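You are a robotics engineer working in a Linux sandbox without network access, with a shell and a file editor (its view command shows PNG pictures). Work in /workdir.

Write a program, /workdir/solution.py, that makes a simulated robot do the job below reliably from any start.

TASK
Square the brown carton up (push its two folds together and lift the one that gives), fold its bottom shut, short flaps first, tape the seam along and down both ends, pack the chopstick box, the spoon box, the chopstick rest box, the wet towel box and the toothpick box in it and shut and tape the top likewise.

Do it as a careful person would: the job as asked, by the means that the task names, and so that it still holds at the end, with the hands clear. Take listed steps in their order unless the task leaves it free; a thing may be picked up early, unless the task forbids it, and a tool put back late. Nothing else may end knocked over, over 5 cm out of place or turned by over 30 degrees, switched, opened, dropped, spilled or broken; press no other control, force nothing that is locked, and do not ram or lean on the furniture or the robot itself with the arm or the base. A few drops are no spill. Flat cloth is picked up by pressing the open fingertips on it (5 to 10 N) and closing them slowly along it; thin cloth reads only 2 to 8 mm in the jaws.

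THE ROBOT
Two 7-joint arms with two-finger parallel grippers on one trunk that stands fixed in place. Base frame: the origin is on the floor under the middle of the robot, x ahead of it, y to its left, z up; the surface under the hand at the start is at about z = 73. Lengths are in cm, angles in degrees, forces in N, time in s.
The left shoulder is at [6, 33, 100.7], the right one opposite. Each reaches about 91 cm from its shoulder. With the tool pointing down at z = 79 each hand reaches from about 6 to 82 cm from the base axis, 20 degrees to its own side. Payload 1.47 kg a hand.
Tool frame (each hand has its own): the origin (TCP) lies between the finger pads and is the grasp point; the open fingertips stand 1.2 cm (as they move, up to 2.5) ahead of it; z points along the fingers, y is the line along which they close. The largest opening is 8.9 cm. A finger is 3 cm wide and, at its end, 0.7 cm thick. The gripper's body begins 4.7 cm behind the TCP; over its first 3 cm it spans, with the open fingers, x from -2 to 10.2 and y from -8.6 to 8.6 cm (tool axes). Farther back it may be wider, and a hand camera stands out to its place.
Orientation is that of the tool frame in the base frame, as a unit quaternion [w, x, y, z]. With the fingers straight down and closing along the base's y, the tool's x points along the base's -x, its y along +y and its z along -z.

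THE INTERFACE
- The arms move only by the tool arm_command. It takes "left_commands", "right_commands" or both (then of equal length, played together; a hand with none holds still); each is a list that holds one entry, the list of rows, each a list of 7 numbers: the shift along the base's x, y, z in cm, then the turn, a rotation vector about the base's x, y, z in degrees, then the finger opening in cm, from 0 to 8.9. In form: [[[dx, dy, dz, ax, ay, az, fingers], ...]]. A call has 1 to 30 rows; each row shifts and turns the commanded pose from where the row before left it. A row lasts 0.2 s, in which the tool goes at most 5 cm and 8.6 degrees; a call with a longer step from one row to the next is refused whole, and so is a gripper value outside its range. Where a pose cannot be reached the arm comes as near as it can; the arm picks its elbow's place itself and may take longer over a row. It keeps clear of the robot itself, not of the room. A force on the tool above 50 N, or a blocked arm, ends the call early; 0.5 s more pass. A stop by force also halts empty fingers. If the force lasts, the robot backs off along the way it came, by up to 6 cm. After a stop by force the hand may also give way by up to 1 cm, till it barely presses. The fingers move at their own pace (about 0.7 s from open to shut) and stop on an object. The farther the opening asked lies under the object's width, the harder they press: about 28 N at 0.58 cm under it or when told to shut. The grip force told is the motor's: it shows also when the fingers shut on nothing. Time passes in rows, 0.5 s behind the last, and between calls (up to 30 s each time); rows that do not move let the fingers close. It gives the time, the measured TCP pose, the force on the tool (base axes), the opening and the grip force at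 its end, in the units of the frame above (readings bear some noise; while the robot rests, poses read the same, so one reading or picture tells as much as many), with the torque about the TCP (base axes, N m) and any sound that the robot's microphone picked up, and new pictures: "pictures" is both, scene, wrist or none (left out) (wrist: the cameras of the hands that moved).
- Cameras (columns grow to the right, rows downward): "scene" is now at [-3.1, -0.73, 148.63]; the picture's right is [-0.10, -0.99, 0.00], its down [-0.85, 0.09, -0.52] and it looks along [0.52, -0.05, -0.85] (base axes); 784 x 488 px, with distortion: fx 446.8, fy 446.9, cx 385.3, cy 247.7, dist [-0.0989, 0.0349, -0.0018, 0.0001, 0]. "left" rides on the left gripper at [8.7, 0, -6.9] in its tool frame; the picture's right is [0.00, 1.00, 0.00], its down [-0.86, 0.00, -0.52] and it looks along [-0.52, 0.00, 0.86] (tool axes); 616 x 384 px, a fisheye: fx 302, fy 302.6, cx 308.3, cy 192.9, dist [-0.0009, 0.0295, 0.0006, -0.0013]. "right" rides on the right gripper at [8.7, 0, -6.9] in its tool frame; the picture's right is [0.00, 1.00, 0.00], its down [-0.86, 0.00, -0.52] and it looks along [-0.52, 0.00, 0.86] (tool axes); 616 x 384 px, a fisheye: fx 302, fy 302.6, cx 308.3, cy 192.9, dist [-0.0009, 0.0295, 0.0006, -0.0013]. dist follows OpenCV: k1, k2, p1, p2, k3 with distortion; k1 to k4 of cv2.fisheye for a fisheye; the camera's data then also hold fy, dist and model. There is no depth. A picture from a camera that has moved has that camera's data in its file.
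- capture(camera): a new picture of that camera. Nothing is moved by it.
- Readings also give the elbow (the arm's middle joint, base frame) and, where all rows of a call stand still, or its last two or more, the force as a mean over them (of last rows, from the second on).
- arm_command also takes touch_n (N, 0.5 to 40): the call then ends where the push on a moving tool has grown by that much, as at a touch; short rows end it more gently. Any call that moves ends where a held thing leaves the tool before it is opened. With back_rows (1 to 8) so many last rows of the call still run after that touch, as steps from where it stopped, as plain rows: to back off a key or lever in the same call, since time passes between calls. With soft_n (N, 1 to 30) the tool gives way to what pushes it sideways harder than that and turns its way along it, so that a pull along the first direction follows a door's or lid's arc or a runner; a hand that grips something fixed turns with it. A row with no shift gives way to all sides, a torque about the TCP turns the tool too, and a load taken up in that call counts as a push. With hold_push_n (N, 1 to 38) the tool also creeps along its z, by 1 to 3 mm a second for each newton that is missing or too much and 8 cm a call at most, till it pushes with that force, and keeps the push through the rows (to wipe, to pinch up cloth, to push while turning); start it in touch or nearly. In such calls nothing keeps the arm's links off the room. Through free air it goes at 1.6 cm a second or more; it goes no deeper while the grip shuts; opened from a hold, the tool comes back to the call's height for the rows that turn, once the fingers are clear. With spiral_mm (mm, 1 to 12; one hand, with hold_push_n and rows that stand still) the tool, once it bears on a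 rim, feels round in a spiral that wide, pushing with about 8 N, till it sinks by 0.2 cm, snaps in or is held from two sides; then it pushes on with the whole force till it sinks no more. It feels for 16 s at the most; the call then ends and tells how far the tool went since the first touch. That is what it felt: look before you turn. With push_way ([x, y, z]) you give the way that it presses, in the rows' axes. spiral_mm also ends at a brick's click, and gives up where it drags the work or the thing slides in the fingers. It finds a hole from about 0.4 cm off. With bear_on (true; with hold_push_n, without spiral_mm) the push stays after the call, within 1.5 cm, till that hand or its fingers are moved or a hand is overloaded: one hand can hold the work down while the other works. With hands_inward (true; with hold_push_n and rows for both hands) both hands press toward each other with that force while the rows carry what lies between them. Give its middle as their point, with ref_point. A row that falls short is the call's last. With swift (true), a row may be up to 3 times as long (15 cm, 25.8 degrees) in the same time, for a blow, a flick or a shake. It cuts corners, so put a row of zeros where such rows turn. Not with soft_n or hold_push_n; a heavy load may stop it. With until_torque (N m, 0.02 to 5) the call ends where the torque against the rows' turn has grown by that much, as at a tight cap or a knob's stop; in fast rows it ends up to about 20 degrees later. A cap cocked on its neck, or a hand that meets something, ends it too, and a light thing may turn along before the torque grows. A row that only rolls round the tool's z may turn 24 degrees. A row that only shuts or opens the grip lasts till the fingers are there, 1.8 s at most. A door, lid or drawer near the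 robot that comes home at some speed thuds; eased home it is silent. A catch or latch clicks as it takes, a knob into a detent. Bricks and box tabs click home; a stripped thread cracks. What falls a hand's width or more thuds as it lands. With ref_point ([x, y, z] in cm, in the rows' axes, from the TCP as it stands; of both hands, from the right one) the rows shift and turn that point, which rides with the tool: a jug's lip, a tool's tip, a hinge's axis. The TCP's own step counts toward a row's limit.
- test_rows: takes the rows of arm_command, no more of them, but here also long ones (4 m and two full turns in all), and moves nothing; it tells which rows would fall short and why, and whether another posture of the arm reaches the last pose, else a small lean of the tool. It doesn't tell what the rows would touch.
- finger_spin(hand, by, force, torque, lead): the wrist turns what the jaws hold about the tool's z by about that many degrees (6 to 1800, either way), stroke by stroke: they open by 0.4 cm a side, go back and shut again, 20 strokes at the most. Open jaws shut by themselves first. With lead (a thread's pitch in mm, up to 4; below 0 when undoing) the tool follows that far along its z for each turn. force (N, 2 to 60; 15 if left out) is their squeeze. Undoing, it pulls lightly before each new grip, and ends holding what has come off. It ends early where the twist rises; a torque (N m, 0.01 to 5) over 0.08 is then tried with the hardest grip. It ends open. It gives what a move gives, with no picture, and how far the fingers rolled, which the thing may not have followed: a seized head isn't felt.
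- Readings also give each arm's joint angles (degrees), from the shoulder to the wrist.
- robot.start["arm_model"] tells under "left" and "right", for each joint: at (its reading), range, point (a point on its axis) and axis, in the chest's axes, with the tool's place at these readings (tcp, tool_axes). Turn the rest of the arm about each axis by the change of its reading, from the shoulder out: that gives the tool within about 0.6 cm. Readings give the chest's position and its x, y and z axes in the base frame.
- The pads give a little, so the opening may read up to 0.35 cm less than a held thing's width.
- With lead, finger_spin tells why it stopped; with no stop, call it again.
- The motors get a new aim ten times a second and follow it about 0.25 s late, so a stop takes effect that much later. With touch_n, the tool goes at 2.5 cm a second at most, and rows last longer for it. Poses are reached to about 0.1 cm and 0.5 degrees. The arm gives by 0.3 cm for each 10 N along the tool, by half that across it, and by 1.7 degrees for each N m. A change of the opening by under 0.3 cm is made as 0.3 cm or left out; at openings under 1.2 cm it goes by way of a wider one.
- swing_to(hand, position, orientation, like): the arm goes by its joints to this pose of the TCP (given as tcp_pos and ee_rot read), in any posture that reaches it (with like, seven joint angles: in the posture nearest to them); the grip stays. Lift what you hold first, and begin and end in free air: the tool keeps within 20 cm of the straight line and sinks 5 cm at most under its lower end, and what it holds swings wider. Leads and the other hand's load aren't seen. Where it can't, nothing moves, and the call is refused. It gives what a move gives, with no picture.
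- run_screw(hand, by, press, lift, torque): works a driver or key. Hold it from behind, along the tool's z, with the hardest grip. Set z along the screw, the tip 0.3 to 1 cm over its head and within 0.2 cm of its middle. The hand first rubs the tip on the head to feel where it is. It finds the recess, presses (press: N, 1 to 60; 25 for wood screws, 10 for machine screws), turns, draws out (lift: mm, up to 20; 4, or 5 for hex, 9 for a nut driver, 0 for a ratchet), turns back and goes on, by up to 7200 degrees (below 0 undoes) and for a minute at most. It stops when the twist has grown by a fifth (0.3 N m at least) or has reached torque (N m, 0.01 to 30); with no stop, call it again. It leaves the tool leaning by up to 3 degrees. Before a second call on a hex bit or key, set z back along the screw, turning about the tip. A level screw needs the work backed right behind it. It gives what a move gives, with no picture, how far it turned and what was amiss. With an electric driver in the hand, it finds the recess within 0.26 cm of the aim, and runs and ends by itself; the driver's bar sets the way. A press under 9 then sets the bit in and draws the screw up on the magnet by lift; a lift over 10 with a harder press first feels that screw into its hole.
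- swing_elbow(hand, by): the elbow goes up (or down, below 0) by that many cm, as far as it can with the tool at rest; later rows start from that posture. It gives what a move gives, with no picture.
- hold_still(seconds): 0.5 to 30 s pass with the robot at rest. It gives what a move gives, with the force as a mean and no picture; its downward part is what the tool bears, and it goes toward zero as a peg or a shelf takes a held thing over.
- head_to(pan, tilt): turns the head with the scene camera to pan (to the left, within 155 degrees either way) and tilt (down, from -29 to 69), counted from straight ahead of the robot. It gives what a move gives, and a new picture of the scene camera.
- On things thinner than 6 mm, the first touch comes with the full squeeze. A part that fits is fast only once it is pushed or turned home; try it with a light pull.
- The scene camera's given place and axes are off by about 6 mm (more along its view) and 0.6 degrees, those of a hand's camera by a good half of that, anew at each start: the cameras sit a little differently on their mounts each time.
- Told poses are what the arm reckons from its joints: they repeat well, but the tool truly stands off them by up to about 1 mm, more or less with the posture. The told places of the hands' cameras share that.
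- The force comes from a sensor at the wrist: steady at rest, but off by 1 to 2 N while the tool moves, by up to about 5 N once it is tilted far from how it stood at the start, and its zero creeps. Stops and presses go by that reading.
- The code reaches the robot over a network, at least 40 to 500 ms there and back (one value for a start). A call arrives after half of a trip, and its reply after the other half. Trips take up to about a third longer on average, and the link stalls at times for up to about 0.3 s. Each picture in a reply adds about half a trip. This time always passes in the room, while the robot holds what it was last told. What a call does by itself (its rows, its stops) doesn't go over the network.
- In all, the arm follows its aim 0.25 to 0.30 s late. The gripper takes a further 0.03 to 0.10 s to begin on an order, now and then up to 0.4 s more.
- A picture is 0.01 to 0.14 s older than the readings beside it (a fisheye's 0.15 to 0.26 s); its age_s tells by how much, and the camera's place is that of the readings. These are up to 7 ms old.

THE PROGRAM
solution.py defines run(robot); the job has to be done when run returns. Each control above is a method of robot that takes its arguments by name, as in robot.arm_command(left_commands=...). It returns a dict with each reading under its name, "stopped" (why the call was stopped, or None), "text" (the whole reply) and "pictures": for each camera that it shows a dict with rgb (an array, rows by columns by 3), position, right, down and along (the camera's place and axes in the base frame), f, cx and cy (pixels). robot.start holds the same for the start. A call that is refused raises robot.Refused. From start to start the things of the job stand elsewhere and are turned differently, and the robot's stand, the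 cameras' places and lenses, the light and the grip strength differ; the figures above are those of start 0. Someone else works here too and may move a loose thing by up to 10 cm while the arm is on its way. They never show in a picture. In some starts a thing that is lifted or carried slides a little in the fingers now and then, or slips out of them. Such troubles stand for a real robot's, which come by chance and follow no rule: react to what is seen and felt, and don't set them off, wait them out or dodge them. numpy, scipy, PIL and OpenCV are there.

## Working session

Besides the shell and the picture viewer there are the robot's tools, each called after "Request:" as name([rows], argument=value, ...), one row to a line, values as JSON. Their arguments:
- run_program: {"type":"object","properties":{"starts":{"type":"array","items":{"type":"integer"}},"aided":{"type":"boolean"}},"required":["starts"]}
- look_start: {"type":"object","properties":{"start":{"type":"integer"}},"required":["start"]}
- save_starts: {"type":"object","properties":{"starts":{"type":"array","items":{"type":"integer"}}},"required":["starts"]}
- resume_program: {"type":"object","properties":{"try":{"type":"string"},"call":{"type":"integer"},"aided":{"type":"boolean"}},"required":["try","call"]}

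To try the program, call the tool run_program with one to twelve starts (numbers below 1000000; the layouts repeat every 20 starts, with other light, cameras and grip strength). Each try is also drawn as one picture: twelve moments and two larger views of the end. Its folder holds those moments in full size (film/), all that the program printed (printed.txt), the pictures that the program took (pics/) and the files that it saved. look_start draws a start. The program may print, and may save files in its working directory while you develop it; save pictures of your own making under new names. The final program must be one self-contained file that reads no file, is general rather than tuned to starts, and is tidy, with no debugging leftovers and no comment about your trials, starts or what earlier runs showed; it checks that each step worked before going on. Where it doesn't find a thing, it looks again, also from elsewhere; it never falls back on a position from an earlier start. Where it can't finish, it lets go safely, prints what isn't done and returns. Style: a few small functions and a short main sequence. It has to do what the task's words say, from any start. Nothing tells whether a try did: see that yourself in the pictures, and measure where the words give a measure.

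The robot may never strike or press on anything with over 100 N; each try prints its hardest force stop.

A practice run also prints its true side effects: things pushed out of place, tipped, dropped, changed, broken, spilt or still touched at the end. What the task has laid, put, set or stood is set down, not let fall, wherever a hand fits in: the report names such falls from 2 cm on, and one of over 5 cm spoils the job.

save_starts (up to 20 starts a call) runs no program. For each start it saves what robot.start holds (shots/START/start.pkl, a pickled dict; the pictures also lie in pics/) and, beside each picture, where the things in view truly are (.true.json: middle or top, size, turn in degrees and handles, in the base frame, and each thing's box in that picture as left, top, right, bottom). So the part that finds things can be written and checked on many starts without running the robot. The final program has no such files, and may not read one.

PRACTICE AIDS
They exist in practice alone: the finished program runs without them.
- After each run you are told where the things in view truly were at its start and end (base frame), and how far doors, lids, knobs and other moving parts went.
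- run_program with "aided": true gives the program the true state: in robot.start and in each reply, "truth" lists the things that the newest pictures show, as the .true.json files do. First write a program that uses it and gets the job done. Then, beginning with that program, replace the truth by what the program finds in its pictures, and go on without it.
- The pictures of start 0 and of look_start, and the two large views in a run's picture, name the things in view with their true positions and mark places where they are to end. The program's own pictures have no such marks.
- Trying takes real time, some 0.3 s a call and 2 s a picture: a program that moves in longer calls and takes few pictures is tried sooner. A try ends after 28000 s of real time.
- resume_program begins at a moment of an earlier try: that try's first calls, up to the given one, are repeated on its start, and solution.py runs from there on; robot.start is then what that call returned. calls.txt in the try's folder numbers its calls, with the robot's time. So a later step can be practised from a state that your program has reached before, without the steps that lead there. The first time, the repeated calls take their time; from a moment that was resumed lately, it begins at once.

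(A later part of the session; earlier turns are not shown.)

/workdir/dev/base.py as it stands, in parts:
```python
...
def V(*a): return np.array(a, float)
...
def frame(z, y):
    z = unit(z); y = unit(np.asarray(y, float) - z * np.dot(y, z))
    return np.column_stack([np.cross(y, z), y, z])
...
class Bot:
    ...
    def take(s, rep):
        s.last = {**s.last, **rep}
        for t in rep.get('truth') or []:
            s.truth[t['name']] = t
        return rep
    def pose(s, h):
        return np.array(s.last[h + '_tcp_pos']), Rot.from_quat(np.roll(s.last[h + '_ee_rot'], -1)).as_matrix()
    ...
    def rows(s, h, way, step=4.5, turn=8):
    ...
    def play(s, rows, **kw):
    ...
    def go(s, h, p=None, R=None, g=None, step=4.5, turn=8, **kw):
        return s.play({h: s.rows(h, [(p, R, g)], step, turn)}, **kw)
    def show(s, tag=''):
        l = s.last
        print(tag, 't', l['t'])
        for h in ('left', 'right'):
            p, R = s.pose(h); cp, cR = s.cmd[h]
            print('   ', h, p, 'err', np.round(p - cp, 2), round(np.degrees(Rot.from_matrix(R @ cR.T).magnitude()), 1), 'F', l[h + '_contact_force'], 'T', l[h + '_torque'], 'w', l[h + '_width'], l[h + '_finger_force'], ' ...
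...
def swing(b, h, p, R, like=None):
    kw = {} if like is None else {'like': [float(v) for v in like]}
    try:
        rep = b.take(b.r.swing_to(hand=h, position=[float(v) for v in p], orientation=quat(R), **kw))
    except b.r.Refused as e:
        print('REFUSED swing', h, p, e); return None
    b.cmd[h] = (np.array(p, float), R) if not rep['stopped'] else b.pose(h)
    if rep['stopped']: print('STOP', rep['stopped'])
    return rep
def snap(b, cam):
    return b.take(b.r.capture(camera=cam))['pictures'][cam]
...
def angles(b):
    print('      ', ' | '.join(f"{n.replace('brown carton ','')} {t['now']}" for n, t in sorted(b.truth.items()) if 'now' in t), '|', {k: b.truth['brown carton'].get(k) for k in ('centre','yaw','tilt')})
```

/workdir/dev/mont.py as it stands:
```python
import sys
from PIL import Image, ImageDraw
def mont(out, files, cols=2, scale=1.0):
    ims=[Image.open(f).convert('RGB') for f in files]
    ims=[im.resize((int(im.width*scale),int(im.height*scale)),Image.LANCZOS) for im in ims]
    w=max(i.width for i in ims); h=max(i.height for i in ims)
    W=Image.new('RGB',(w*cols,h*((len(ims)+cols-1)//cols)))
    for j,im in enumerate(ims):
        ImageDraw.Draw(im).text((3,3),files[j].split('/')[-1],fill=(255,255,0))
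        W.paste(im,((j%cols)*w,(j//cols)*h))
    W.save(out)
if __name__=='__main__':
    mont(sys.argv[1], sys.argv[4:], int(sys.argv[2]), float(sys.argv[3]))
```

```bash
cd /workdir; d=$(ls -d runs/* | tail -1); cat $d/printed.txt; ls $d/pics/*.png
```

```text
 t 4.0
    left [ 39.75  32.72 106.27] err [ 0.01 -0.01  0.  ] 0.0 F [0.1, -0.1, 0.1] T [0.03, 0.01, 0.0] w 8.89 0.0 q [61.3, -42.2, -42.3, 125.7, -26.9, 88.4, -151.7]
    right [ 39.48 -30.17  76.73] err [-0.02 -0.07  0.03] 0.1 F [0.0, 0.0, 0.2] T [0.01, -0.01, 0.0] w 6.01 0.0 q [25.2, 0.7, -20.3, 156.4, 0.7, 23.1, -175.7]
grip t 6.4
    left [ 39.75  32.72 106.27] err [ 0.01 -0.01  0.  ] 0.0 F [0.0, 0.0, 0.0] T [0.0, 0.0, 0.0] w 8.89 0.1 q [61.3, -42.2, -42.3, 125.7, -26.9, 88.4, -151.7]
    right [ 39.44 -30.18  76.73] err [-0.06 -0.08  0.03] 0.3 F [-2.3, 0.0, 2.5] T [0.16, 0.18, 0.11] w 2.2 27.7 q [25.2, 0.6, -20.3, 156.5, 0.7, 23.1, -175.9]
lifted t 11.5
    left [ 39.75  32.72 106.27] err [ 0.01 -0.01  0.  ] 0.0 F [0.2, -0.3, 0.2] T [0.05, 0.03, 0.0] w 8.89 0.1 q [61.3, -42.2, -42.3, 125.7, -26.9, 88.4, -151.7]
    right [ 39.46 -30.15  95.03] err [-0.04 -0.05  0.03] 0.1 F [0.1, -0.1, -4.0] T [-0.08, 0.28, -0.01] w 2.2 27.9 q [22.9, -26.5, -16.5, 144.0, -8.1, 61.7, -168.1]
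       red tape gun {'centre': [43.8, -28.4, 95.0], 'yaw': 0.0, 'tilt': 0, 'foot_top_z': [92.1, 98.0], 'handles': [[34.5, -30.1, 95.0]]}
       red tape gun {'centre': [34.3, -3.3, 95.0], 'yaw': 0.0, 'tilt': 0, 'foot_top_z': [92.1, 98.0], 'handles': [[24.9, -5.0, 95.0]]}
view [47. 11. 95.] [47.          0.59051116 98.86555844]
 t 21.1
    left [46.99  0.62 98.82] err [-0.01  0.03 -0.05] 0.3 F [0.0, -0.6, 0.4] T [0.12, 0.02, -0.02] w 8.89 0.0 q [23.0, -0.1, -2.2, 128.8, 75.1, 56.1, 61.9]
    right [29.91 -5.06 95.06] err [-0.09 -0.06  0.06] 0.1 F [0.1, -0.2, -3.8] T [-0.06, 0.29, 0.0] w 2.2 28.0 q [39.4, -18.9, 9.3, 138.6, 3.6, 60.0, -133.6]
view [ 43.  10. 101.] [ 45.86084893  -0.72818349 100.85295428]
 t 25.4
    left [ 45.84  -0.66 100.79] err [-0.02  0.07 -0.06] 0.3 F [-0.4, -0.6, 0.4] T [0.1, -0.04, 0.05] w 8.89 0.1 q [4.7, -8.8, 27.8, 129.2, 48.8, 39.0, 104.6]
    right [29.96 -5.07 94.99] err [-0.04 -0.07 -0.01] 0.1 F [-0.2, -0.3, -3.8] T [-0.06, 0.25, 0.0] w 2.2 28.1 q [39.3, -18.8, 9.3, 138.6, 3.5, 59.9, -133.6]
view [57.  7. 95.] [50.33600764 -0.99679084 98.86555844]
 t 29.9
    left [50.36 -1.01 98.9 ] err [ 0.02 -0.01  0.03] 0.3 F [0.2, -0.1, 0.3] T [0.04, 0.0, -0.05] w 8.89 0.0 q [0.0, 32.7, 22.8, 85.4, 42.4, 88.4, 61.2]
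    right [29.95 -5.07 95.  ] err [-0.05 -0.07  0.  ] 0.1 F [0.0, -0.4, -3.9] T [-0.03, 0.27, -0.01] w 2.2 27.7 q [39.3, -18.8, 9.3, 138.7, 3.5, 59.9, -133.6]
view [62.  0. 98.] [51.6141831  -3.46193897 99.85735992]
REFUSED swing left [ 51.6141831    2.53806103 105.85735992] it found no way there; nothing moved
view [ 50.   1. 111.] [ 48.20002111  -6.21939293 102.75740079]
 t 34.9
    left [ 48.22  -6.26 102.77] err [ 0.02 -0.04  0.01] 0.1 F [0.2, -0.1, 0.3] T [0.0, 0.01, -0.02] w 8.89 0.0 q [53.0, 37.9, -17.2, 53.2, 7.2, 103.8, 124.5]
    right [29.95 -5.06 95.  ] err [-0.05 -0.06  0.  ] 0.1 F [0.1, -0.3, -3.5] T [-0.04, 0.3, 0.0] w 2.2 28.0 q [39.4, -18.8, 9.3, 138.6, 3.5, 59.9, -133.6]
 t 47.4
    left [ 40.03  35.01 104.96] err [ 0.03  0.01 -0.04] 0.2 F [0.1, -0.3, 0.2] T [0.05, 0.01, 0.0] w 8.89 0.0 q [-72.4, -47.7, 47.1, 126.7, 32.7, 90.0, 143.5]
    right [ 39.53 -30.1   76.77] err [ 0.03 -0.    0.17] 1.0 F [-0.8, -0.8, 0.6] T [0.05, -0.25, 0.02] w 2.2 27.5 q [28.0, 0.2, -23.0, 157.2, 1.0, 21.7, -176.0]
       red tape gun {'centre': [43.9, -28.3, 76.7], 'yaw': 0.0, 'tilt': 0, 'foot_top_z': [73.8, 79.6], 'handles': [[34.5, -30.1, 76.7]]}
runs/003_start0/pics/000_left.png
runs/003_start0/pics/000_right.png
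runs/003_start0/pics/000_scene.png
runs/003_start0/pics/005_right.png
runs/003_start0/pics/006_right.png
runs/003_start0/pics/006_scene.png
runs/003_start0/pics/008_right.png
runs/003_start0/pics/008_scene.png
runs/003_start0/pics/011_left.png
runs/003_start0/pics/014_left.png
runs/003_start0/pics/018_left.png
runs/003_start0/pics/023_left.png
runs/003_start0/pics/033_right.png
runs/003_start0/pics/033_scene.png
```

```bash
cd /workdir/runs/003_start0/pics; python3 ../../../dev/mont.py /workdir/v/a.png 2 1.5 011_left.png 014_left.png 018_left.png 023_left.png 005_right.png 006_right.png
```

```text
(no output)
```

View /workdir/v/a.png

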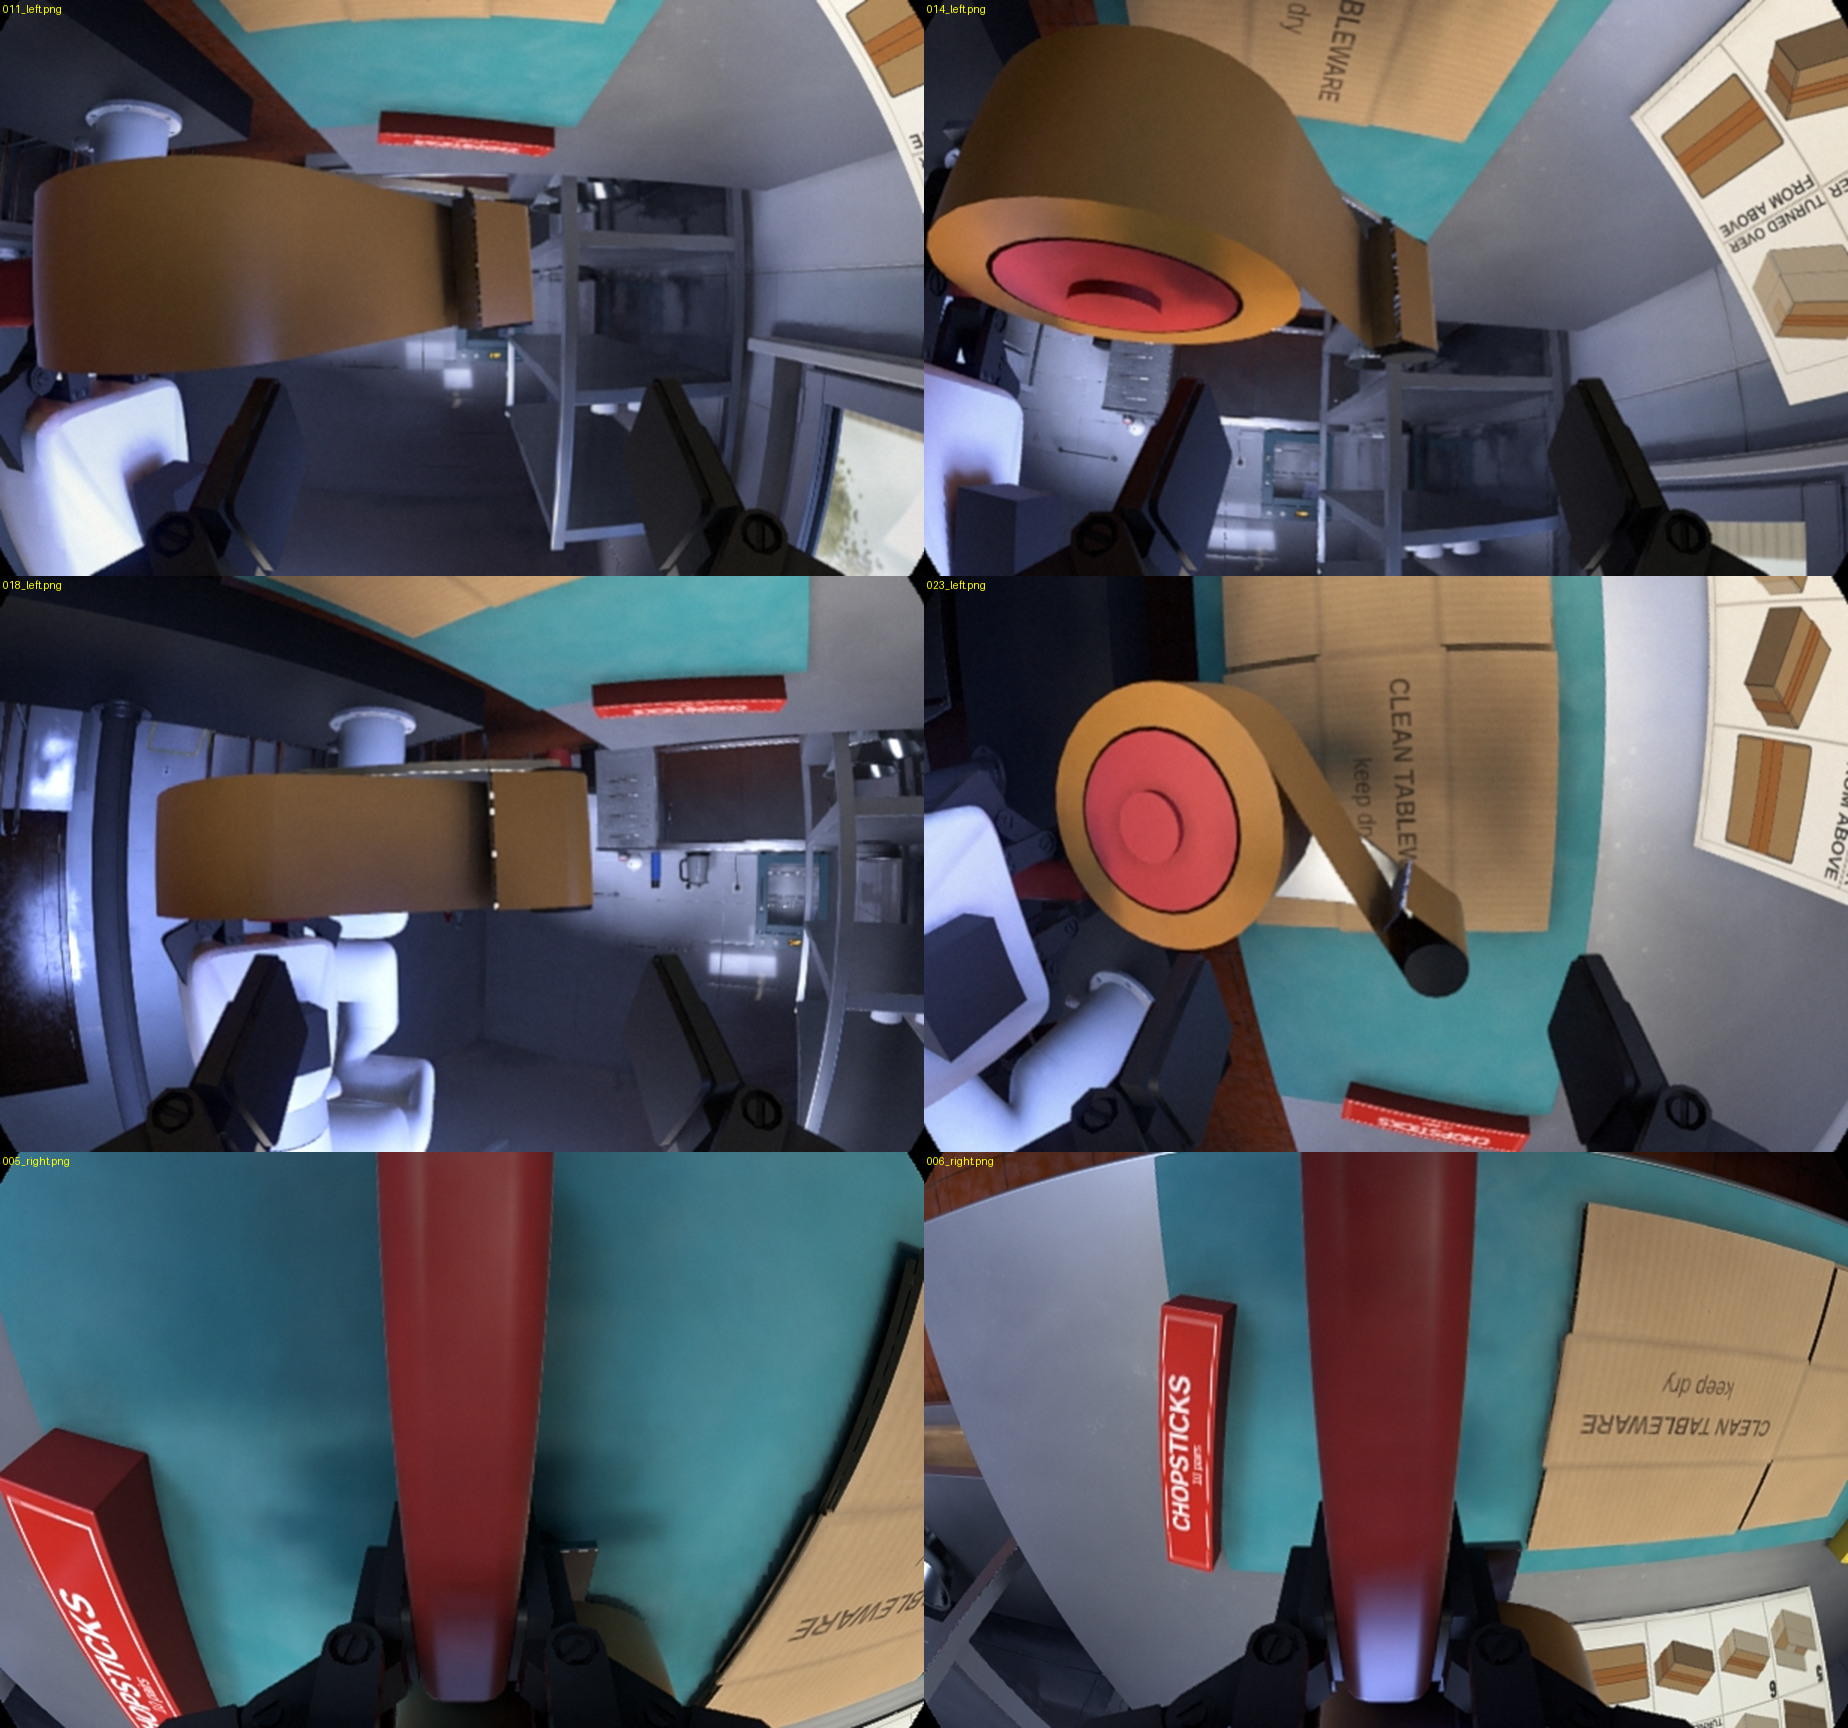

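```bash
cd /workdir; cat > dev/cam.py <<'EOF'
import numpy as np, cv2, json
from PIL import Image
def load(path):
    c = json.load(open(path.replace('.png','.json'))); c['rgb']=np.array(Image.open(path).convert('RGB')); return c
def axes(c): return np.array([c['right'],c['down'],c['along']],float)
def project(c, P):
    P=np.asarray(P,float); q=(P-np.array(c['position']))@axes(c).T; k=c['dist']
    if c['model']=='fisheye':
        r=np.hypot(q[...,0],q[...,1])+1e-12; t=np.arctan2(r,q[...,2])
        s=t*(1+k[0]*t**2+k[1]*t**4+k[2]*t**6+k[3]*t**8)/r; x,y=q[...,0]*s,q[...,1]*s
    else:
        a,b=q[...,0]/q[...,2],q[...,1]/q[...,2]; r=a*a+b*b; s=1+k[0]*r+k[1]*r*r+k[4]*r**3
        x=a*s+2*k[2]*a*b+k[3]*(r+2*a*a); y=b*s+k[2]*(r+2*b*b)+2*k[3]*a*b
    return np.stack([c['f']*x+c['cx'],c['fy']*y+c['cy']],-1)
def ray(c, uv):
    uv=np.asarray(uv,float).reshape(-1,1,2); K=np.array([[c['f'],0,c['cx']],[0,c['fy'],c['cy']],[0,0,1]])
    f=cv2.fisheye.undistortPoints if c['model']=='fisheye' else cv2.undistortPoints
    n=f(uv,K,np.array(c['dist'],float)).reshape(-1,2); d=np.c_[n,np.ones(len(n))]@axes(c)
    return d/np.linalg.norm(d,axis=1)[:,None]
def hit(c, uv, z, ax=2):
    d=ray(c,uv); o=np.array(c['position']); return o+d*((z-o[ax])/d[:,ax])[:,None]
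def tri(obs):
    A=np.zeros((3,3)); b=np.zeros(3)
    for c,uv in obs:
        d=ray(c,uv)[0]; M=np.eye(3)-np.outer(d,d); A+=M; b+=M@np.array(c['position'])
    return np.linalg.solve(A,b)
def ortho(c, z, xr, yr, s=40, grid=True):
    xs=np.arange(xr[1],xr[0],-1/s); ys=np.arange(yr[1],yr[0],-1/s)
    P=np.stack([*np.meshgrid(xs,ys,indexing='ij'),np.full((len(xs),len(ys)),z)],-1)
    uv=project(c,P).astype(np.float32); im=cv2.remap(c['rgb'],uv[...,0],uv[...,1],cv2.INTER_CUBIC)
    if grid:
        st=1 if s>=30 else 5
        for x in range(int(np.ceil(xr[0]/st))*st,int(xr[1])+1,st):
            v=int(round((xr[1]-x)*s)); 
            if v<im.shape[0]: im[v,::4]=(255,255,255); cv2.putText(im,str(x),(2,v),0,.4,(255,255,0))
        for y in range(int(np.ceil(yr[0]/st))*st,int(yr[1])+1,st):
            u=int(round((yr[1]-y)*s)); 
            if u<im.shape[1]: im[::4,u]=(255,255,255); cv2.putText(im,str(y),(u,12),0,.4,(255,255,0))
    return im
EOF
cd dev; python3 -c "
from cam import *
a=ortho(load('../runs/003_start0/pics/023_left.png'),97.6,(30,52),(-11,5),45)
b=ortho(load('../runs/002_start0/pics/002_right.png'),79.3,(39.5,61.5),(-36.1,-20.1),45)
Image.fromarray(np.hstack([a,b[:a.shape[0]]])).save('../v/a.png')
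L=lambda n: load(f'../runs/003_start0/pics/{n}_left.png')
print(L('011')['position'],L('023')['position'])
# blade top corner
print(tri([(L('011'),(482/1.5,328/1.5)),(L('023'),((1410-924)/1.5,(915-576)/1.5)),(L('018'),(497/1.5,(908-576)/1.5))]))
print(tri([(L('011'),(473/1.5,197/1.5)),(L('023'),((1410-924)/1.5,(860-576)/1.5)),(L('018'),(492/1.5,(772-576)/1.5))]))
print(tri([(L('014'),((1415-924)/1.5,350/1.5)),(L('023'),((1436-924)/1.5,(968-576)/1.5))]))
"
```

```text
[46.96, 11.03, 95.06] [49.97, 0.92, 111.11]
[47.79424152 -6.25215479 96.58973153]
[47.42902436 -6.06853261 91.62158178]
[49.08479918 -8.64680423 96.38745857]
```

View /workdir/v/a.png

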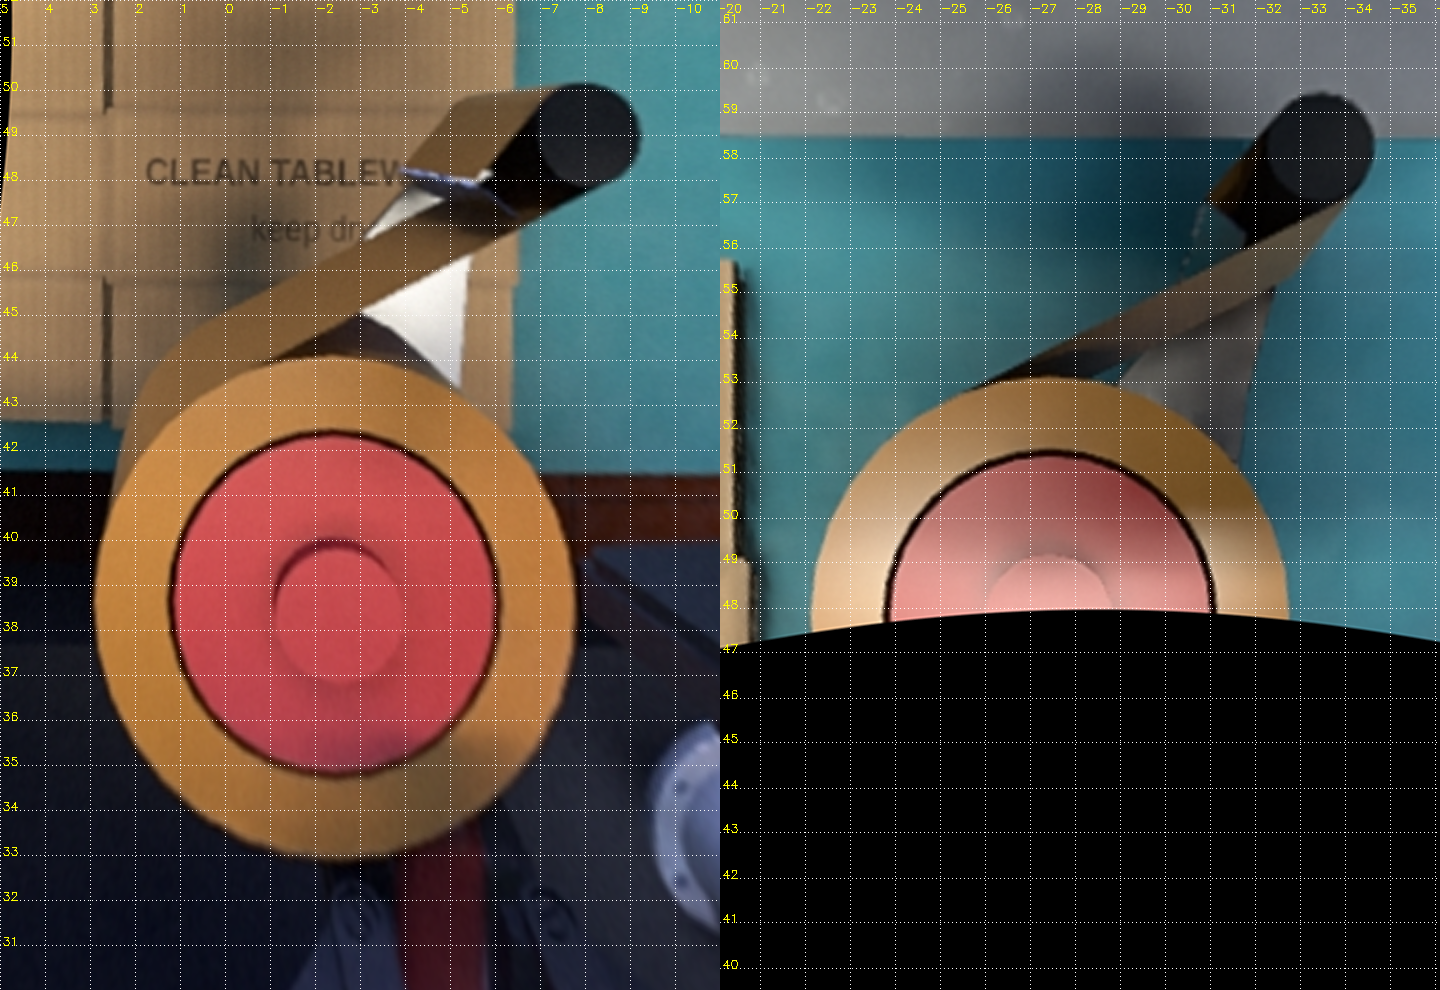

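```bash
cd /workdir; cat >> dev/base.py <<'EOF'
def brief(b, tag, hands=('left','right')):
    l=b.last
    print(tag, 't', l['t'], *[f"{h[0]} {b.pose(h)[0]} F{l[h+'_contact_force']} T{l[h+'_torque']} w{l[h+'_width']}" for h in hands])
EOF
cat > dev/e3.py <<'EOF'
def run(robot):
    b = Bot(robot)
    zl = V(0,-np.sin(np.radians(25)),-np.cos(np.radians(25)))
    RL = frame(zl, X)
    print(RL)
    RR = frame(-Z, -X)
    print(RR)
    swing(b,'left', V(43.6,28,90), RL); swing(b,'right', V(41,-20.5,90), RR)
    b.play({'left': b.rows('left',[(V(43.6,25.6,78),None,0)]), 'right': b.rows('right',[(V(41,-20.5,78),None,0)])}, pictures='both'); b.show()
    b.go('right', V(41,-20.5,74), step=.3, touch_n=2); brief(b,'touch r')
    b.go('left', V(43.6,25.6,74), step=.3, touch_n=2); brief(b,'touch l')
    b.go('left', b.pose('left')[0]+V(0,0,.25)); b.go('right', b.pose('right')[0]+V(0,0,.25)); brief(b,'up')
    b.go('left', b.cmd['left'][0]+V(0,-.6,0)); brief(b,'l in')
    b.go('right', b.cmd['right'][0]+V(0,4,0), step=.2, touch_n=4, pictures='scene'); brief(b,'push'); angles(b)
    p0 = b.pose('right')[0]
    for a in (6,12,20,30,45,60,75,90,100,110):
        r = np.radians(a); r0 = np.radians(2)
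        b.go('right', p0+V(0,17*(np.cos(r0)-np.cos(r))+.15,17*(np.sin(r)-np.sin(r0))-min(2,a/30)), step=.6, pictures='scene'); brief(b,a); angles(b)
    p = b.cmd['right'][0]
    for d in (3,6,10,15):
        b.go('right', p+V(0,-d,0), step=1, pictures='scene'); brief(b,-d); angles(b)
    b.take(robot.hold_still(seconds=10)); snap(b,'scene'); angles(b)
EOF
cat dev/base.py dev/e3.py > solution.py
```

```text
(no output)
```

Request:
run_program(starts=[0], aided=true)

```text
start 0: the program ran to its end; ended at 63 s after 25 calls; force stops 0; side effects: ware carton left is still touched; picture: runs/004_start0/film.png
truly, at the start (base frame, cm): brown carton middle [43.6, 10.6, 74.0], turned -90.0 degrees; chopstick box middle [47.3, -44.5, 75.3], turned 166.0 degrees; brown carton inside top [39.1, 10.6, 82.6], turned -90.0 degrees; spoon box middle [32.3, 33.6, 75.6], turned -88.0 degrees; chopstick rest box middle [40.3, 33.1, 75.3], turned -93.0 degrees; wet towel box middle [48.4, 36.8, 75.6], turned 74.0 degrees; toothpick box middle [59.9, 30.8, 75.4], turned -14.0 degrees; brown carton back bottom flap middle [34.2, -6.4, 75.0], turned to 0.0 degrees (shut 90.0, open 0.0); brown carton back wall middle [43.5, -6.4, 75.0], turned to 178.0 degrees (shut 90.0, open 0.0); teal prep board middle [44.1, 1.1, 73.4], turned -90.0 degrees; brown carton back top flap middle [52.9, -6.4, 75.0], turned to 0.0 degrees (shut 90.0, open 0.0); brown carton left wall middle [43.6, 14.1, 74.7], turned to 2.0 degrees (shut 90.0, open 0.0); brown carton left bottom flap middle [34.6, 14.1, 74.7], turned to 0.0 degrees (shut 90.0, open 0.0); brown carton front bottom flap middle [34.2, 10.6, 74.0], turned to 0.0 degrees (shut 90.0, open 0.0); brown carton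 left top flap middle [52.6, 14.1, 74.7], turned to 0.0 degrees (shut 90.0, open 0.0); red tape gun middle [43.9, -28.4, 76.7], turned 0.0 degrees
truly, at the end (base frame, cm): brown carton middle [44.0, 12.6, 74.0], turned -91.0 degrees; brown carton inside top [39.5, 12.6, 82.6], turned -91.0 degrees; spoon box middle [32.3, 33.6, 75.6], turned -88.0 degrees; chopstick rest box middle [40.3, 33.1, 75.3], turned -93.0 degrees; wet towel box middle [48.4, 36.8, 75.6], turned 74.0 degrees; toothpick box middle [59.9, 30.8, 75.4], turned -14.0 degrees; brown carton left wall middle [44.0, 16.1, 74.7], turned to 2.0 degrees (shut 90.0, open 0.0); brown carton left bottom flap middle [35.0, 16.2, 74.7], turned to 0.0 degrees (shut 90.0, open 0.0); brown carton left top flap middle [53.0, 15.9, 74.7], turned to 0.0 degrees (shut 90.0, open 0.0); brown carton front bottom flap middle [34.6, 12.7, 74.0], turned to 0.0 degrees (shut 90.0, open 0.0); brown carton right wall middle [43.6, -8.0, 74.3], turned to 2.0 degrees (shut 90.0, open 0.0); brown carton back wall middle [43.6, -4.4, 75.0], turned to 178.0 degrees (shut 90.0, open 0.0); brown carton front top flap middle [53.3, 12.4, 74.0], turned to 0.0 degrees (shut 90.0, open 0.0); brown carton right bottom flap middle [34.6, -7.8, 74.3], turned to -0.0 degrees (shut 90.0, open 0.0); brown carton back bottom flap middle [34.3, -4.3, 75.0], turned to 0.0 degrees (shut 90.0, open 0.0); brown carton right top flap middle [52.6, -8.1, 74.3], turned to -0.0 degrees (shut 90.0, open 0.0)
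truly, parts that move: brown carton back bottom flap turns from 90 (shut) to 0 (open) degrees: 0 at the start, 0 to 0 on the way, 0 at the end; brown carton back wall turns from 90 (shut) to 0 (open) degrees: 178 at the start, 178 to 178 on the way, 178 at the end; brown carton back top flap turns from 90 (shut) to 0 (open) degrees: 0 at the start, 0 to 0 on the way, 0 at the end; brown carton left wall turns from 90 (shut) to 0 (open) degrees: 2 at the start, 2 to 2 on the way, 2 at the end; brown carton left bottom flap turns from 90 (shut) to 0 (open) degrees: 0 at the start, 0 to 0 on the way, 0 at the end; brown carton front bottom flap turns from 90 (shut) to 0 (open) degrees: 0 at the start, 0 to 0 on the way, 0 at the end; brown carton left top flap turns from 90 (shut) to 0 (open) degrees: 0 at the start, 0 to 0 on the way, 0 at the end; brown carton front top flap turns from 90 (shut) to 0 (open) degrees: 0 at the start, 0 to 0 on the way, 0 at the end
nt top flap 0.0 | left bottom flap 0.0 | left top flap 0.0 | left wall 2.0 | right bottom flap -0.0 | right wall 2.0 | {'centre': [43.9, 12.6, 74.0], 'yaw': -91.0, 'tilt': 0}
110 t 44.8 l [43.54 25.06 76.95] F[-0.3, 0.1, 2.1] T[0.03, -0.03, 0.01] w0.0 r [41.04  4.93 89.8 ] F[0.2, -0.3, 0.2] T[0.04, 0.01, 0.0] w0.0
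       back bottom flap 0.0 | back top flap 0.0 | back wall 178.0 | front bottom flap 0.0 | front top flap 0.0 | left bottom flap 0.0 | left top flap 0.0 | left wall 2.0 | right bottom flap -0.0 | right wall 2.0 | {'centre': [43.9, 12.6, 74.0], 'yaw': -91.0, 'tilt': 0}
-3 t 46.4 l [43.54 25.06 76.95] F[-0.2, 0.2, 2.5] T[0.02, -0.04, 0.0] w0.0 r [41.01  1.94 89.78] F[0.1, -0.2, 0.3] T[0.04, 0.02, 0.0] w0.0
       back bottom flap 0.0 | back top flap 0.0 | back wall 178.0 | front bottom flap 0.0 | front top flap 0.0 | left bottom flap 0.0 | left top flap 0.0 | left wall 2.0 | right bottom flap -0.0 | right wall 2.0 | {'centre': [43.9, 12.6, 74.0], 'yaw': -91.0, 'tilt': 0}
-6 t 47.9 l [43.54 25.06 76.95] F[-0.4, 0.1, 2.7] T[0.06, -0.03, 0.01] w0.0 r [40.96 -1.04 89.79] F[0.2, -0.3, 0.6] T[0.05, 0.04, -0.01] w0.0
       back bottom flap 0.0 | back top flap 0.0 | back wall 178.0 | front bottom flap 0.0 | front top flap 0.0 | left bottom flap 0.0 | left top flap 0.0 | left wall 2.0 | right bottom flap -0.0 | right wall 2.0 | {'centre': [43.9, 12.6, 74.0], 'yaw': -91.0, 'tilt': 0}
-10 t 49.7 l [43.54 25.06 76.95] F[-0.4, 0.4, 3.0] T[0.05, -0.01, 0.0] w0.0 r [40.98 -5.1  89.77] F[0.2, -0.4, 0.1] T[0.04, 0.03, 0.0] w0.0
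       back bottom flap 0.0 | back top flap 0.0 | back wall 178.0 | front bottom flap 0.0 | front top flap 0.0 | left bottom flap 0.0 | left top flap 0.0 | left wall 2.0 | right bottom flap -0.0 | right wall 2.0 | {'centre': [44.0, 12.6, 74.0], 'yaw': -91.0, 'tilt': 0}
-15 t 51.7 l [43.54 25.06 76.95] F[-0.4, 0.3, 2.9] T[0.03, -0.03, 0.0] w0.0 r [ 41.   -10.11  89.84] F[-0.1, 0.0, 0.2] T[0.0, -0.01, 0.0] w0.0
       back bottom flap 0.0 | back top flap 0.0 | back wall 178.0 | front bottom flap 0.0 | front top flap 0.0 | left bottom flap 0.0 | left top flap 0.0 | left wall 2.0 | right bottom flap -0.0 | right wall 2.0 | {'centre': [44.0, 12.6, 74.0], 'yaw': -91.0, 'tilt': 0}
       back bottom flap 0.0 | back top flap 0.0 | back wall 178.0 | front bottom flap 0.0 | front top flap 0.0 | left bottom flap 0.0 | left top flap 0.0 | left wall 2.0 | right bottom flap -0.0 | right wall 2.0 | {'centre': [44.0, 12.6, 74.0], 'yaw': -91.0, 'tilt': 0}
```

```bash
cd /workdir; d=$(ls -d runs/* | tail -1); cat $d/printed.txt; cp $d/film.png v/film.png
```

```text
[[ 0.          1.          0.        ]
 [ 0.90630779  0.         -0.42261826]
 [-0.42261826  0.         -0.90630779]]
[[ 0. -1. -0.]
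 [-1.  0. -0.]
 [ 0.  0. -1.]]
 t 12.4
    left [43.6  25.63 78.01] err [0.   0.03 0.01] 0.1 F [-0.4, -0.4, 0.3] T [0.09, -0.05, 0.01] w 0.0 22.7 q [-12.6, 7.4, 14.6, 145.4, 43.7, 34.9, 53.8]
    right [ 40.98 -20.51  78.02] err [-0.02 -0.01  0.02] 0.2 F [-0.1, -0.2, 0.2] T [0.03, -0.01, 0.0] w 0.0 19.7 q [-72.5, -47.0, 95.5, 143.9, 64.7, 53.6, 64.2]
STOP stopped in row 8 (right hand): the force on the tool changed by as much as was asked; the commanded pose now lies on the row's line, as far along as the tool got
touch r t 15.2 l [43.6  25.63 78.02] F[-0.3, -0.4, 0.3] T[0.09, -0.04, 0.01] w0.0 r [ 41.   -20.5   76.24] F[0.0, -0.2, 0.3] T[0.04, -0.01, 0.0] w0.0
STOP stopped in row 7 (left hand): the force on the tool changed by as much as was asked; the commanded pose now lies on the row's line, as far along as the tool got
touch l t 17.4 l [43.61 25.67 76.64] F[-0.3, -0.2, 0.8] T[0.06, -0.03, 0.01] w0.0 r [ 41.   -20.5   76.24] F[-0.2, -0.3, 0.5] T[0.04, -0.03, 0.01] w0.0
up t 19.4 l [43.6  25.67 76.88] F[-0.5, -0.3, 0.1] T[0.05, -0.06, 0.02] w0.0 r [ 40.99 -20.52  76.49] F[0.0, -0.1, 0.0] T[0.03, 0.01, 0.0] w0.0
l in t 20.5 l [43.54 25.03 76.87] F[-0.4, -0.2, 0.1] T[0.04, -0.04, 0.01] w0.0 r [ 40.99 -20.51  76.48] F[0.0, -0.4, 0.0] T[0.06, 0.0, 0.0] w0.0
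STOP stopped in row 16 (right hand): the force on the tool changed by as much as was asked; the commanded pose now lies on the row's line, as far along as the tool got
push t 24.3 l [43.56 25.1  76.95] F[0.0, 1.3, 1.9] T[0.07, -0.05, 0.01] w0.0 r [ 41.   -17.93  76.53] F[0.0, -0.3, 0.1] T[0.06, 0.0, 0.01] w0.0
       back bottom flap 0.0 | back top flap 0.0 | back wall 178.0 | front bottom flap 0.0 | front top flap 0.0 | left bottom flap 0.0 | left top flap 0.0 | left wall 2.0 | right bottom flap -0.0 | right wall 2.0 | {'centre': [44.0, 12.6, 74.0], 'yaw': -91.0, 'tilt': 0}
6 t 25.7 l [43.55 25.08 76.95] F[0.5, 1.4, 2.0] T[0.09, -0.03, 0.0] w0.0 r [ 40.98 -17.81  77.48] F[-0.3, -2.6, 0.0] T[-0.03, -0.04, -0.02] w0.0
       back bottom flap 0.0 | back top flap 0.0 | back wall 178.0 | front bottom flap 0.0 | front top flap 0.0 | left bottom flap 0.0 | left top flap 0.0 | left wall 2.0 | right bottom flap -0.0 | right wall 2.0 | {'centre': [44.0, 12.6, 74.0], 'yaw': -91.0, 'tilt': 0}
12 t 27.3 l [43.55 25.08 76.95] F[0.2, 1.1, 2.0] T[0.09, -0.07, 0.01] w0.0 r [ 41.01 -17.49  79.03] F[0.0, -0.3, 0.0] T[0.04, 0.0, -0.01] w0.0
       back bottom flap 0.0 | back top flap 0.0 | back wall 178.0 | front bottom flap 0.0 | front top flap 0.0 | left bottom flap 0.0 | left top flap 0.0 | left wall 2.0 | right bottom flap -0.0 | right wall 2.0 | {'centre': [44.0, 12.6, 74.0], 'yaw': -91.0, 'tilt': 0}
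20 t 29.1 l [43.54 25.08 76.95] F[0.7, 0.8, 2.1] T[0.09, -0.04, 0.02] w0.0 r [ 41.01 -16.8   81.04] F[-0.1, -0.2, 0.0] T[0.05, -0.01, 0.0] w0.0
       back bottom flap 0.0 | back top flap 0.0 | back wall 178.0 | front bottom flap 0.0 | front top flap 0.0 | left bottom flap 0.0 | left top flap 0.0 | left wall 2.0 | right bottom flap -0.0 | right wall 2.0 | {'centre': [44.0, 12.6, 74.0], 'yaw': -91.0, 'tilt': 0}
30 t 31.0 l [43.54 25.07 76.95] F[-0.1, 0.7, 2.4] T[0.09, -0.04, 0.02] w0.0 r [ 41.02 -15.51  83.38] F[-0.2, -0.1, 0.0] T[0.02, -0.03, 0.0] w0.0
       back bottom flap 0.0 | back top flap 0.0 | back wall 178.0 | front bottom flap 0.0 | front top flap 0.0 | left bottom flap 0.0 | left top flap 0.0 | left wall 2.0 | right bottom flap -0.0 | right wall 2.0 | {'centre': [44.0, 12.6, 74.0], 'yaw': -91.0, 'tilt': 0}
45 t 33.4 l [43.54 25.07 76.95] F[-0.1, 0.6, 2.2] T[0.06, -0.02, 0.01] w0.0 r [ 41.   -12.85  86.42] F[-0.1, -0.1, 0.2] T[0.01, -0.02, 0.0] w0.0
       back bottom flap 0.0 | back top flap 0.0 | back wall 178.0 | front bottom flap 0.0 | front top flap 0.0 | left bottom flap 0.0 | left top flap 0.0 | left wall 2.0 | right bottom flap -0.0 | right wall 2.0 | {'centre': [44.0, 12.6, 74.0], 'yaw': -91.0, 'tilt': 0}
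60 t 35.7 l [43.54 25.07 76.95] F[-0.2, 0.4, 2.3] T[0.05, -0.03, 0.01] w0.0 r [41.05 -9.37 88.58] F[-0.1, -0.3, 0.0] T[0.04, -0.02, 0.0] w0.0
       back bottom flap 0.0 | back top flap 0.0 | back wall 178.0 | front bottom flap 0.0 | front top flap 0.0 | left bottom flap 0.0 | left top flap 0.0 | left wall 2.0 | right bottom flap -0.0 | right wall 2.0 | {'centre': [43.9, 12.6, 74.0], 'yaw': -91.0, 'tilt': 0}
75 t 38.3 l [43.54 25.06 76.95] F[-0.3, 0.1, 2.7] T[0.08, -0.03, 0.0] w0.0 r [41.   -5.29 90.27] F[0.0, -0.2, 0.3] T[0.03, -0.01, 0.0] w0.0
       back bottom flap 0.0 | back top flap 0.0 | back wall 178.0 | front bottom flap 0.0 | front top flap 0.0 | left bottom flap 0.0 | left top flap 0.0 | left wall 2.0 | right bottom flap -0.0 | right wall 2.0 | {'centre': [43.9, 12.6, 74.0], 'yaw': -91.0, 'tilt': 0}
90 t 40.9 l [43.54 25.06 76.95] F[-0.3, 0.1, 2.4] T[0.05, -0.06, 0.02] w0.0 r [41.03 -0.88 90.81] F[0.1, -0.3, 0.2] T[0.04, 0.01, -0.01] w0.0
       back bottom flap 0.0 | back top flap 0.0 | back wall 178.0 | front bottom flap 0.0 | front top flap 0.0 | left bottom flap 0.0 | left top flap 0.0 | left wall 2.0 | right bottom flap -0.0 | right wall 2.0 | {'centre': [43.9, 12.6, 74.0], 'yaw': -91.0, 'tilt': 0}
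100 t 42.8 l [43.54 25.06 76.95] F[-0.5, 0.3, 2.4] T[0.04, -0.07, 0.02] w0.0 r [40.99  2.08 90.55] F[-0.1, -0.2, 0.3] T[0.04, 0.0, 0.0] w0.0
       back bottom flap 0.0 | back top flap 0.0 | back wall 178.0 | front bottom flap 0.0 | front top flap 0.0 | left bottom flap 0.0 | left top flap 0.0 | left wall 2.0 | right bottom flap -0.0 | right wall 2.0 | {'centre': [43.9, 12.6, 74.0], 'yaw': -91.0, 'tilt': 0}
110 t 44.8 l [43.54 25.06 76.95] F[-0.3, 0.1, 2.1] T[0.03, -0.03, 0.01] w0.0 r [41.04  4.93 89.8 ] F[0.2, -0.3, 0.2] T[0.04, 0.01, 0.0] w0.0
       back bottom flap 0.0 | back top flap 0.0 | back wall 178.0 | front bottom flap 0.0 | front top flap 0.0 | left bottom flap 0.0 | left top flap 0.0 | left wall 2.0 | right bottom flap -0.0 | right wall 2.0 | {'centre': [43.9, 12.6, 74.0], 'yaw': -91.0, 'tilt': 0}
-3 t 46.4 l [43.54 25.06 76.95] F[-0.2, 0.2, 2.5] T[0.02, -0.04, 0.0] w0.0 r [41.01  1.94 89.78] F[0.1, -0.2, 0.3] T[0.04, 0.02, 0.0] w0.0
       back bottom flap 0.0 | back top flap 0.0 | back wall 178.0 | front bottom flap 0.0 | front top flap 0.0 | left bottom flap 0.0 | left top flap 0.0 | left wall 2.0 | right bottom flap -0.0 | right wall 2.0 | {'centre': [43.9, 12.6, 74.0], 'yaw': -91.0, 'tilt': 0}
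-6 t 47.9 l [43.54 25.06 76.95] F[-0.4, 0.1, 2.7] T[0.06, -0.03, 0.01] w0.0 r [40.96 -1.04 89.79] F[0.2, -0.3, 0.6] T[0.05, 0.04, -0.01] w0.0
       back bottom flap 0.0 | back top flap 0.0 | back wall 178.0 | front bottom flap 0.0 | front top flap 0.0 | left bottom flap 0.0 | left top flap 0.0 | left wall 2.0 | right bottom flap -0.0 | right wall 2.0 | {'centre': [43.9, 12.6, 74.0], 'yaw': -91.0, 'tilt': 0}
-10 t 49.7 l [43.54 25.06 76.95] F[-0.4, 0.4, 3.0] T[0.05, -0.01, 0.0] w0.0 r [40.98 -5.1  89.77] F[0.2, -0.4, 0.1] T[0.04, 0.03, 0.0] w0.0
       back bottom flap 0.0 | back top flap 0.0 | back wall 178.0 | front bottom flap 0.0 | front top flap 0.0 | left bottom flap 0.0 | left top flap 0.0 | left wall 2.0 | right bottom flap -0.0 | right wall 2.0 | {'centre': [44.0, 12.6, 74.0], 'yaw': -91.0, 'tilt': 0}
-15 t 51.7 l [43.54 25.06 76.95] F[-0.4, 0.3, 2.9] T[0.03, -0.03, 0.0] w0.0 r [ 41.   -10.11  89.84] F[-0.1, 0.0, 0.2] T[0.0, -0.01, 0.0] w0.0
       back bottom flap 0.0 | back top flap 0.0 | back wall 178.0 | front bottom flap 0.0 | front top flap 0.0 | left bottom flap 0.0 | left top flap 0.0 | left wall 2.0 | right bottom flap -0.0 | right wall 2.0 | {'centre': [44.0, 12.6, 74.0], 'yaw': -91.0, 'tilt': 0}
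       back bottom flap 0.0 | back top flap 0.0 | back wall 178.0 | front bottom flap 0.0 | front top flap 0.0 | left bottom flap 0.0 | left top flap 0.0 | left wall 2.0 | right bottom flap -0.0 | right wall 2.0 | {'centre': [44.0, 12.6, 74.0], 'yaw': -91.0, 'tilt': 0}
```

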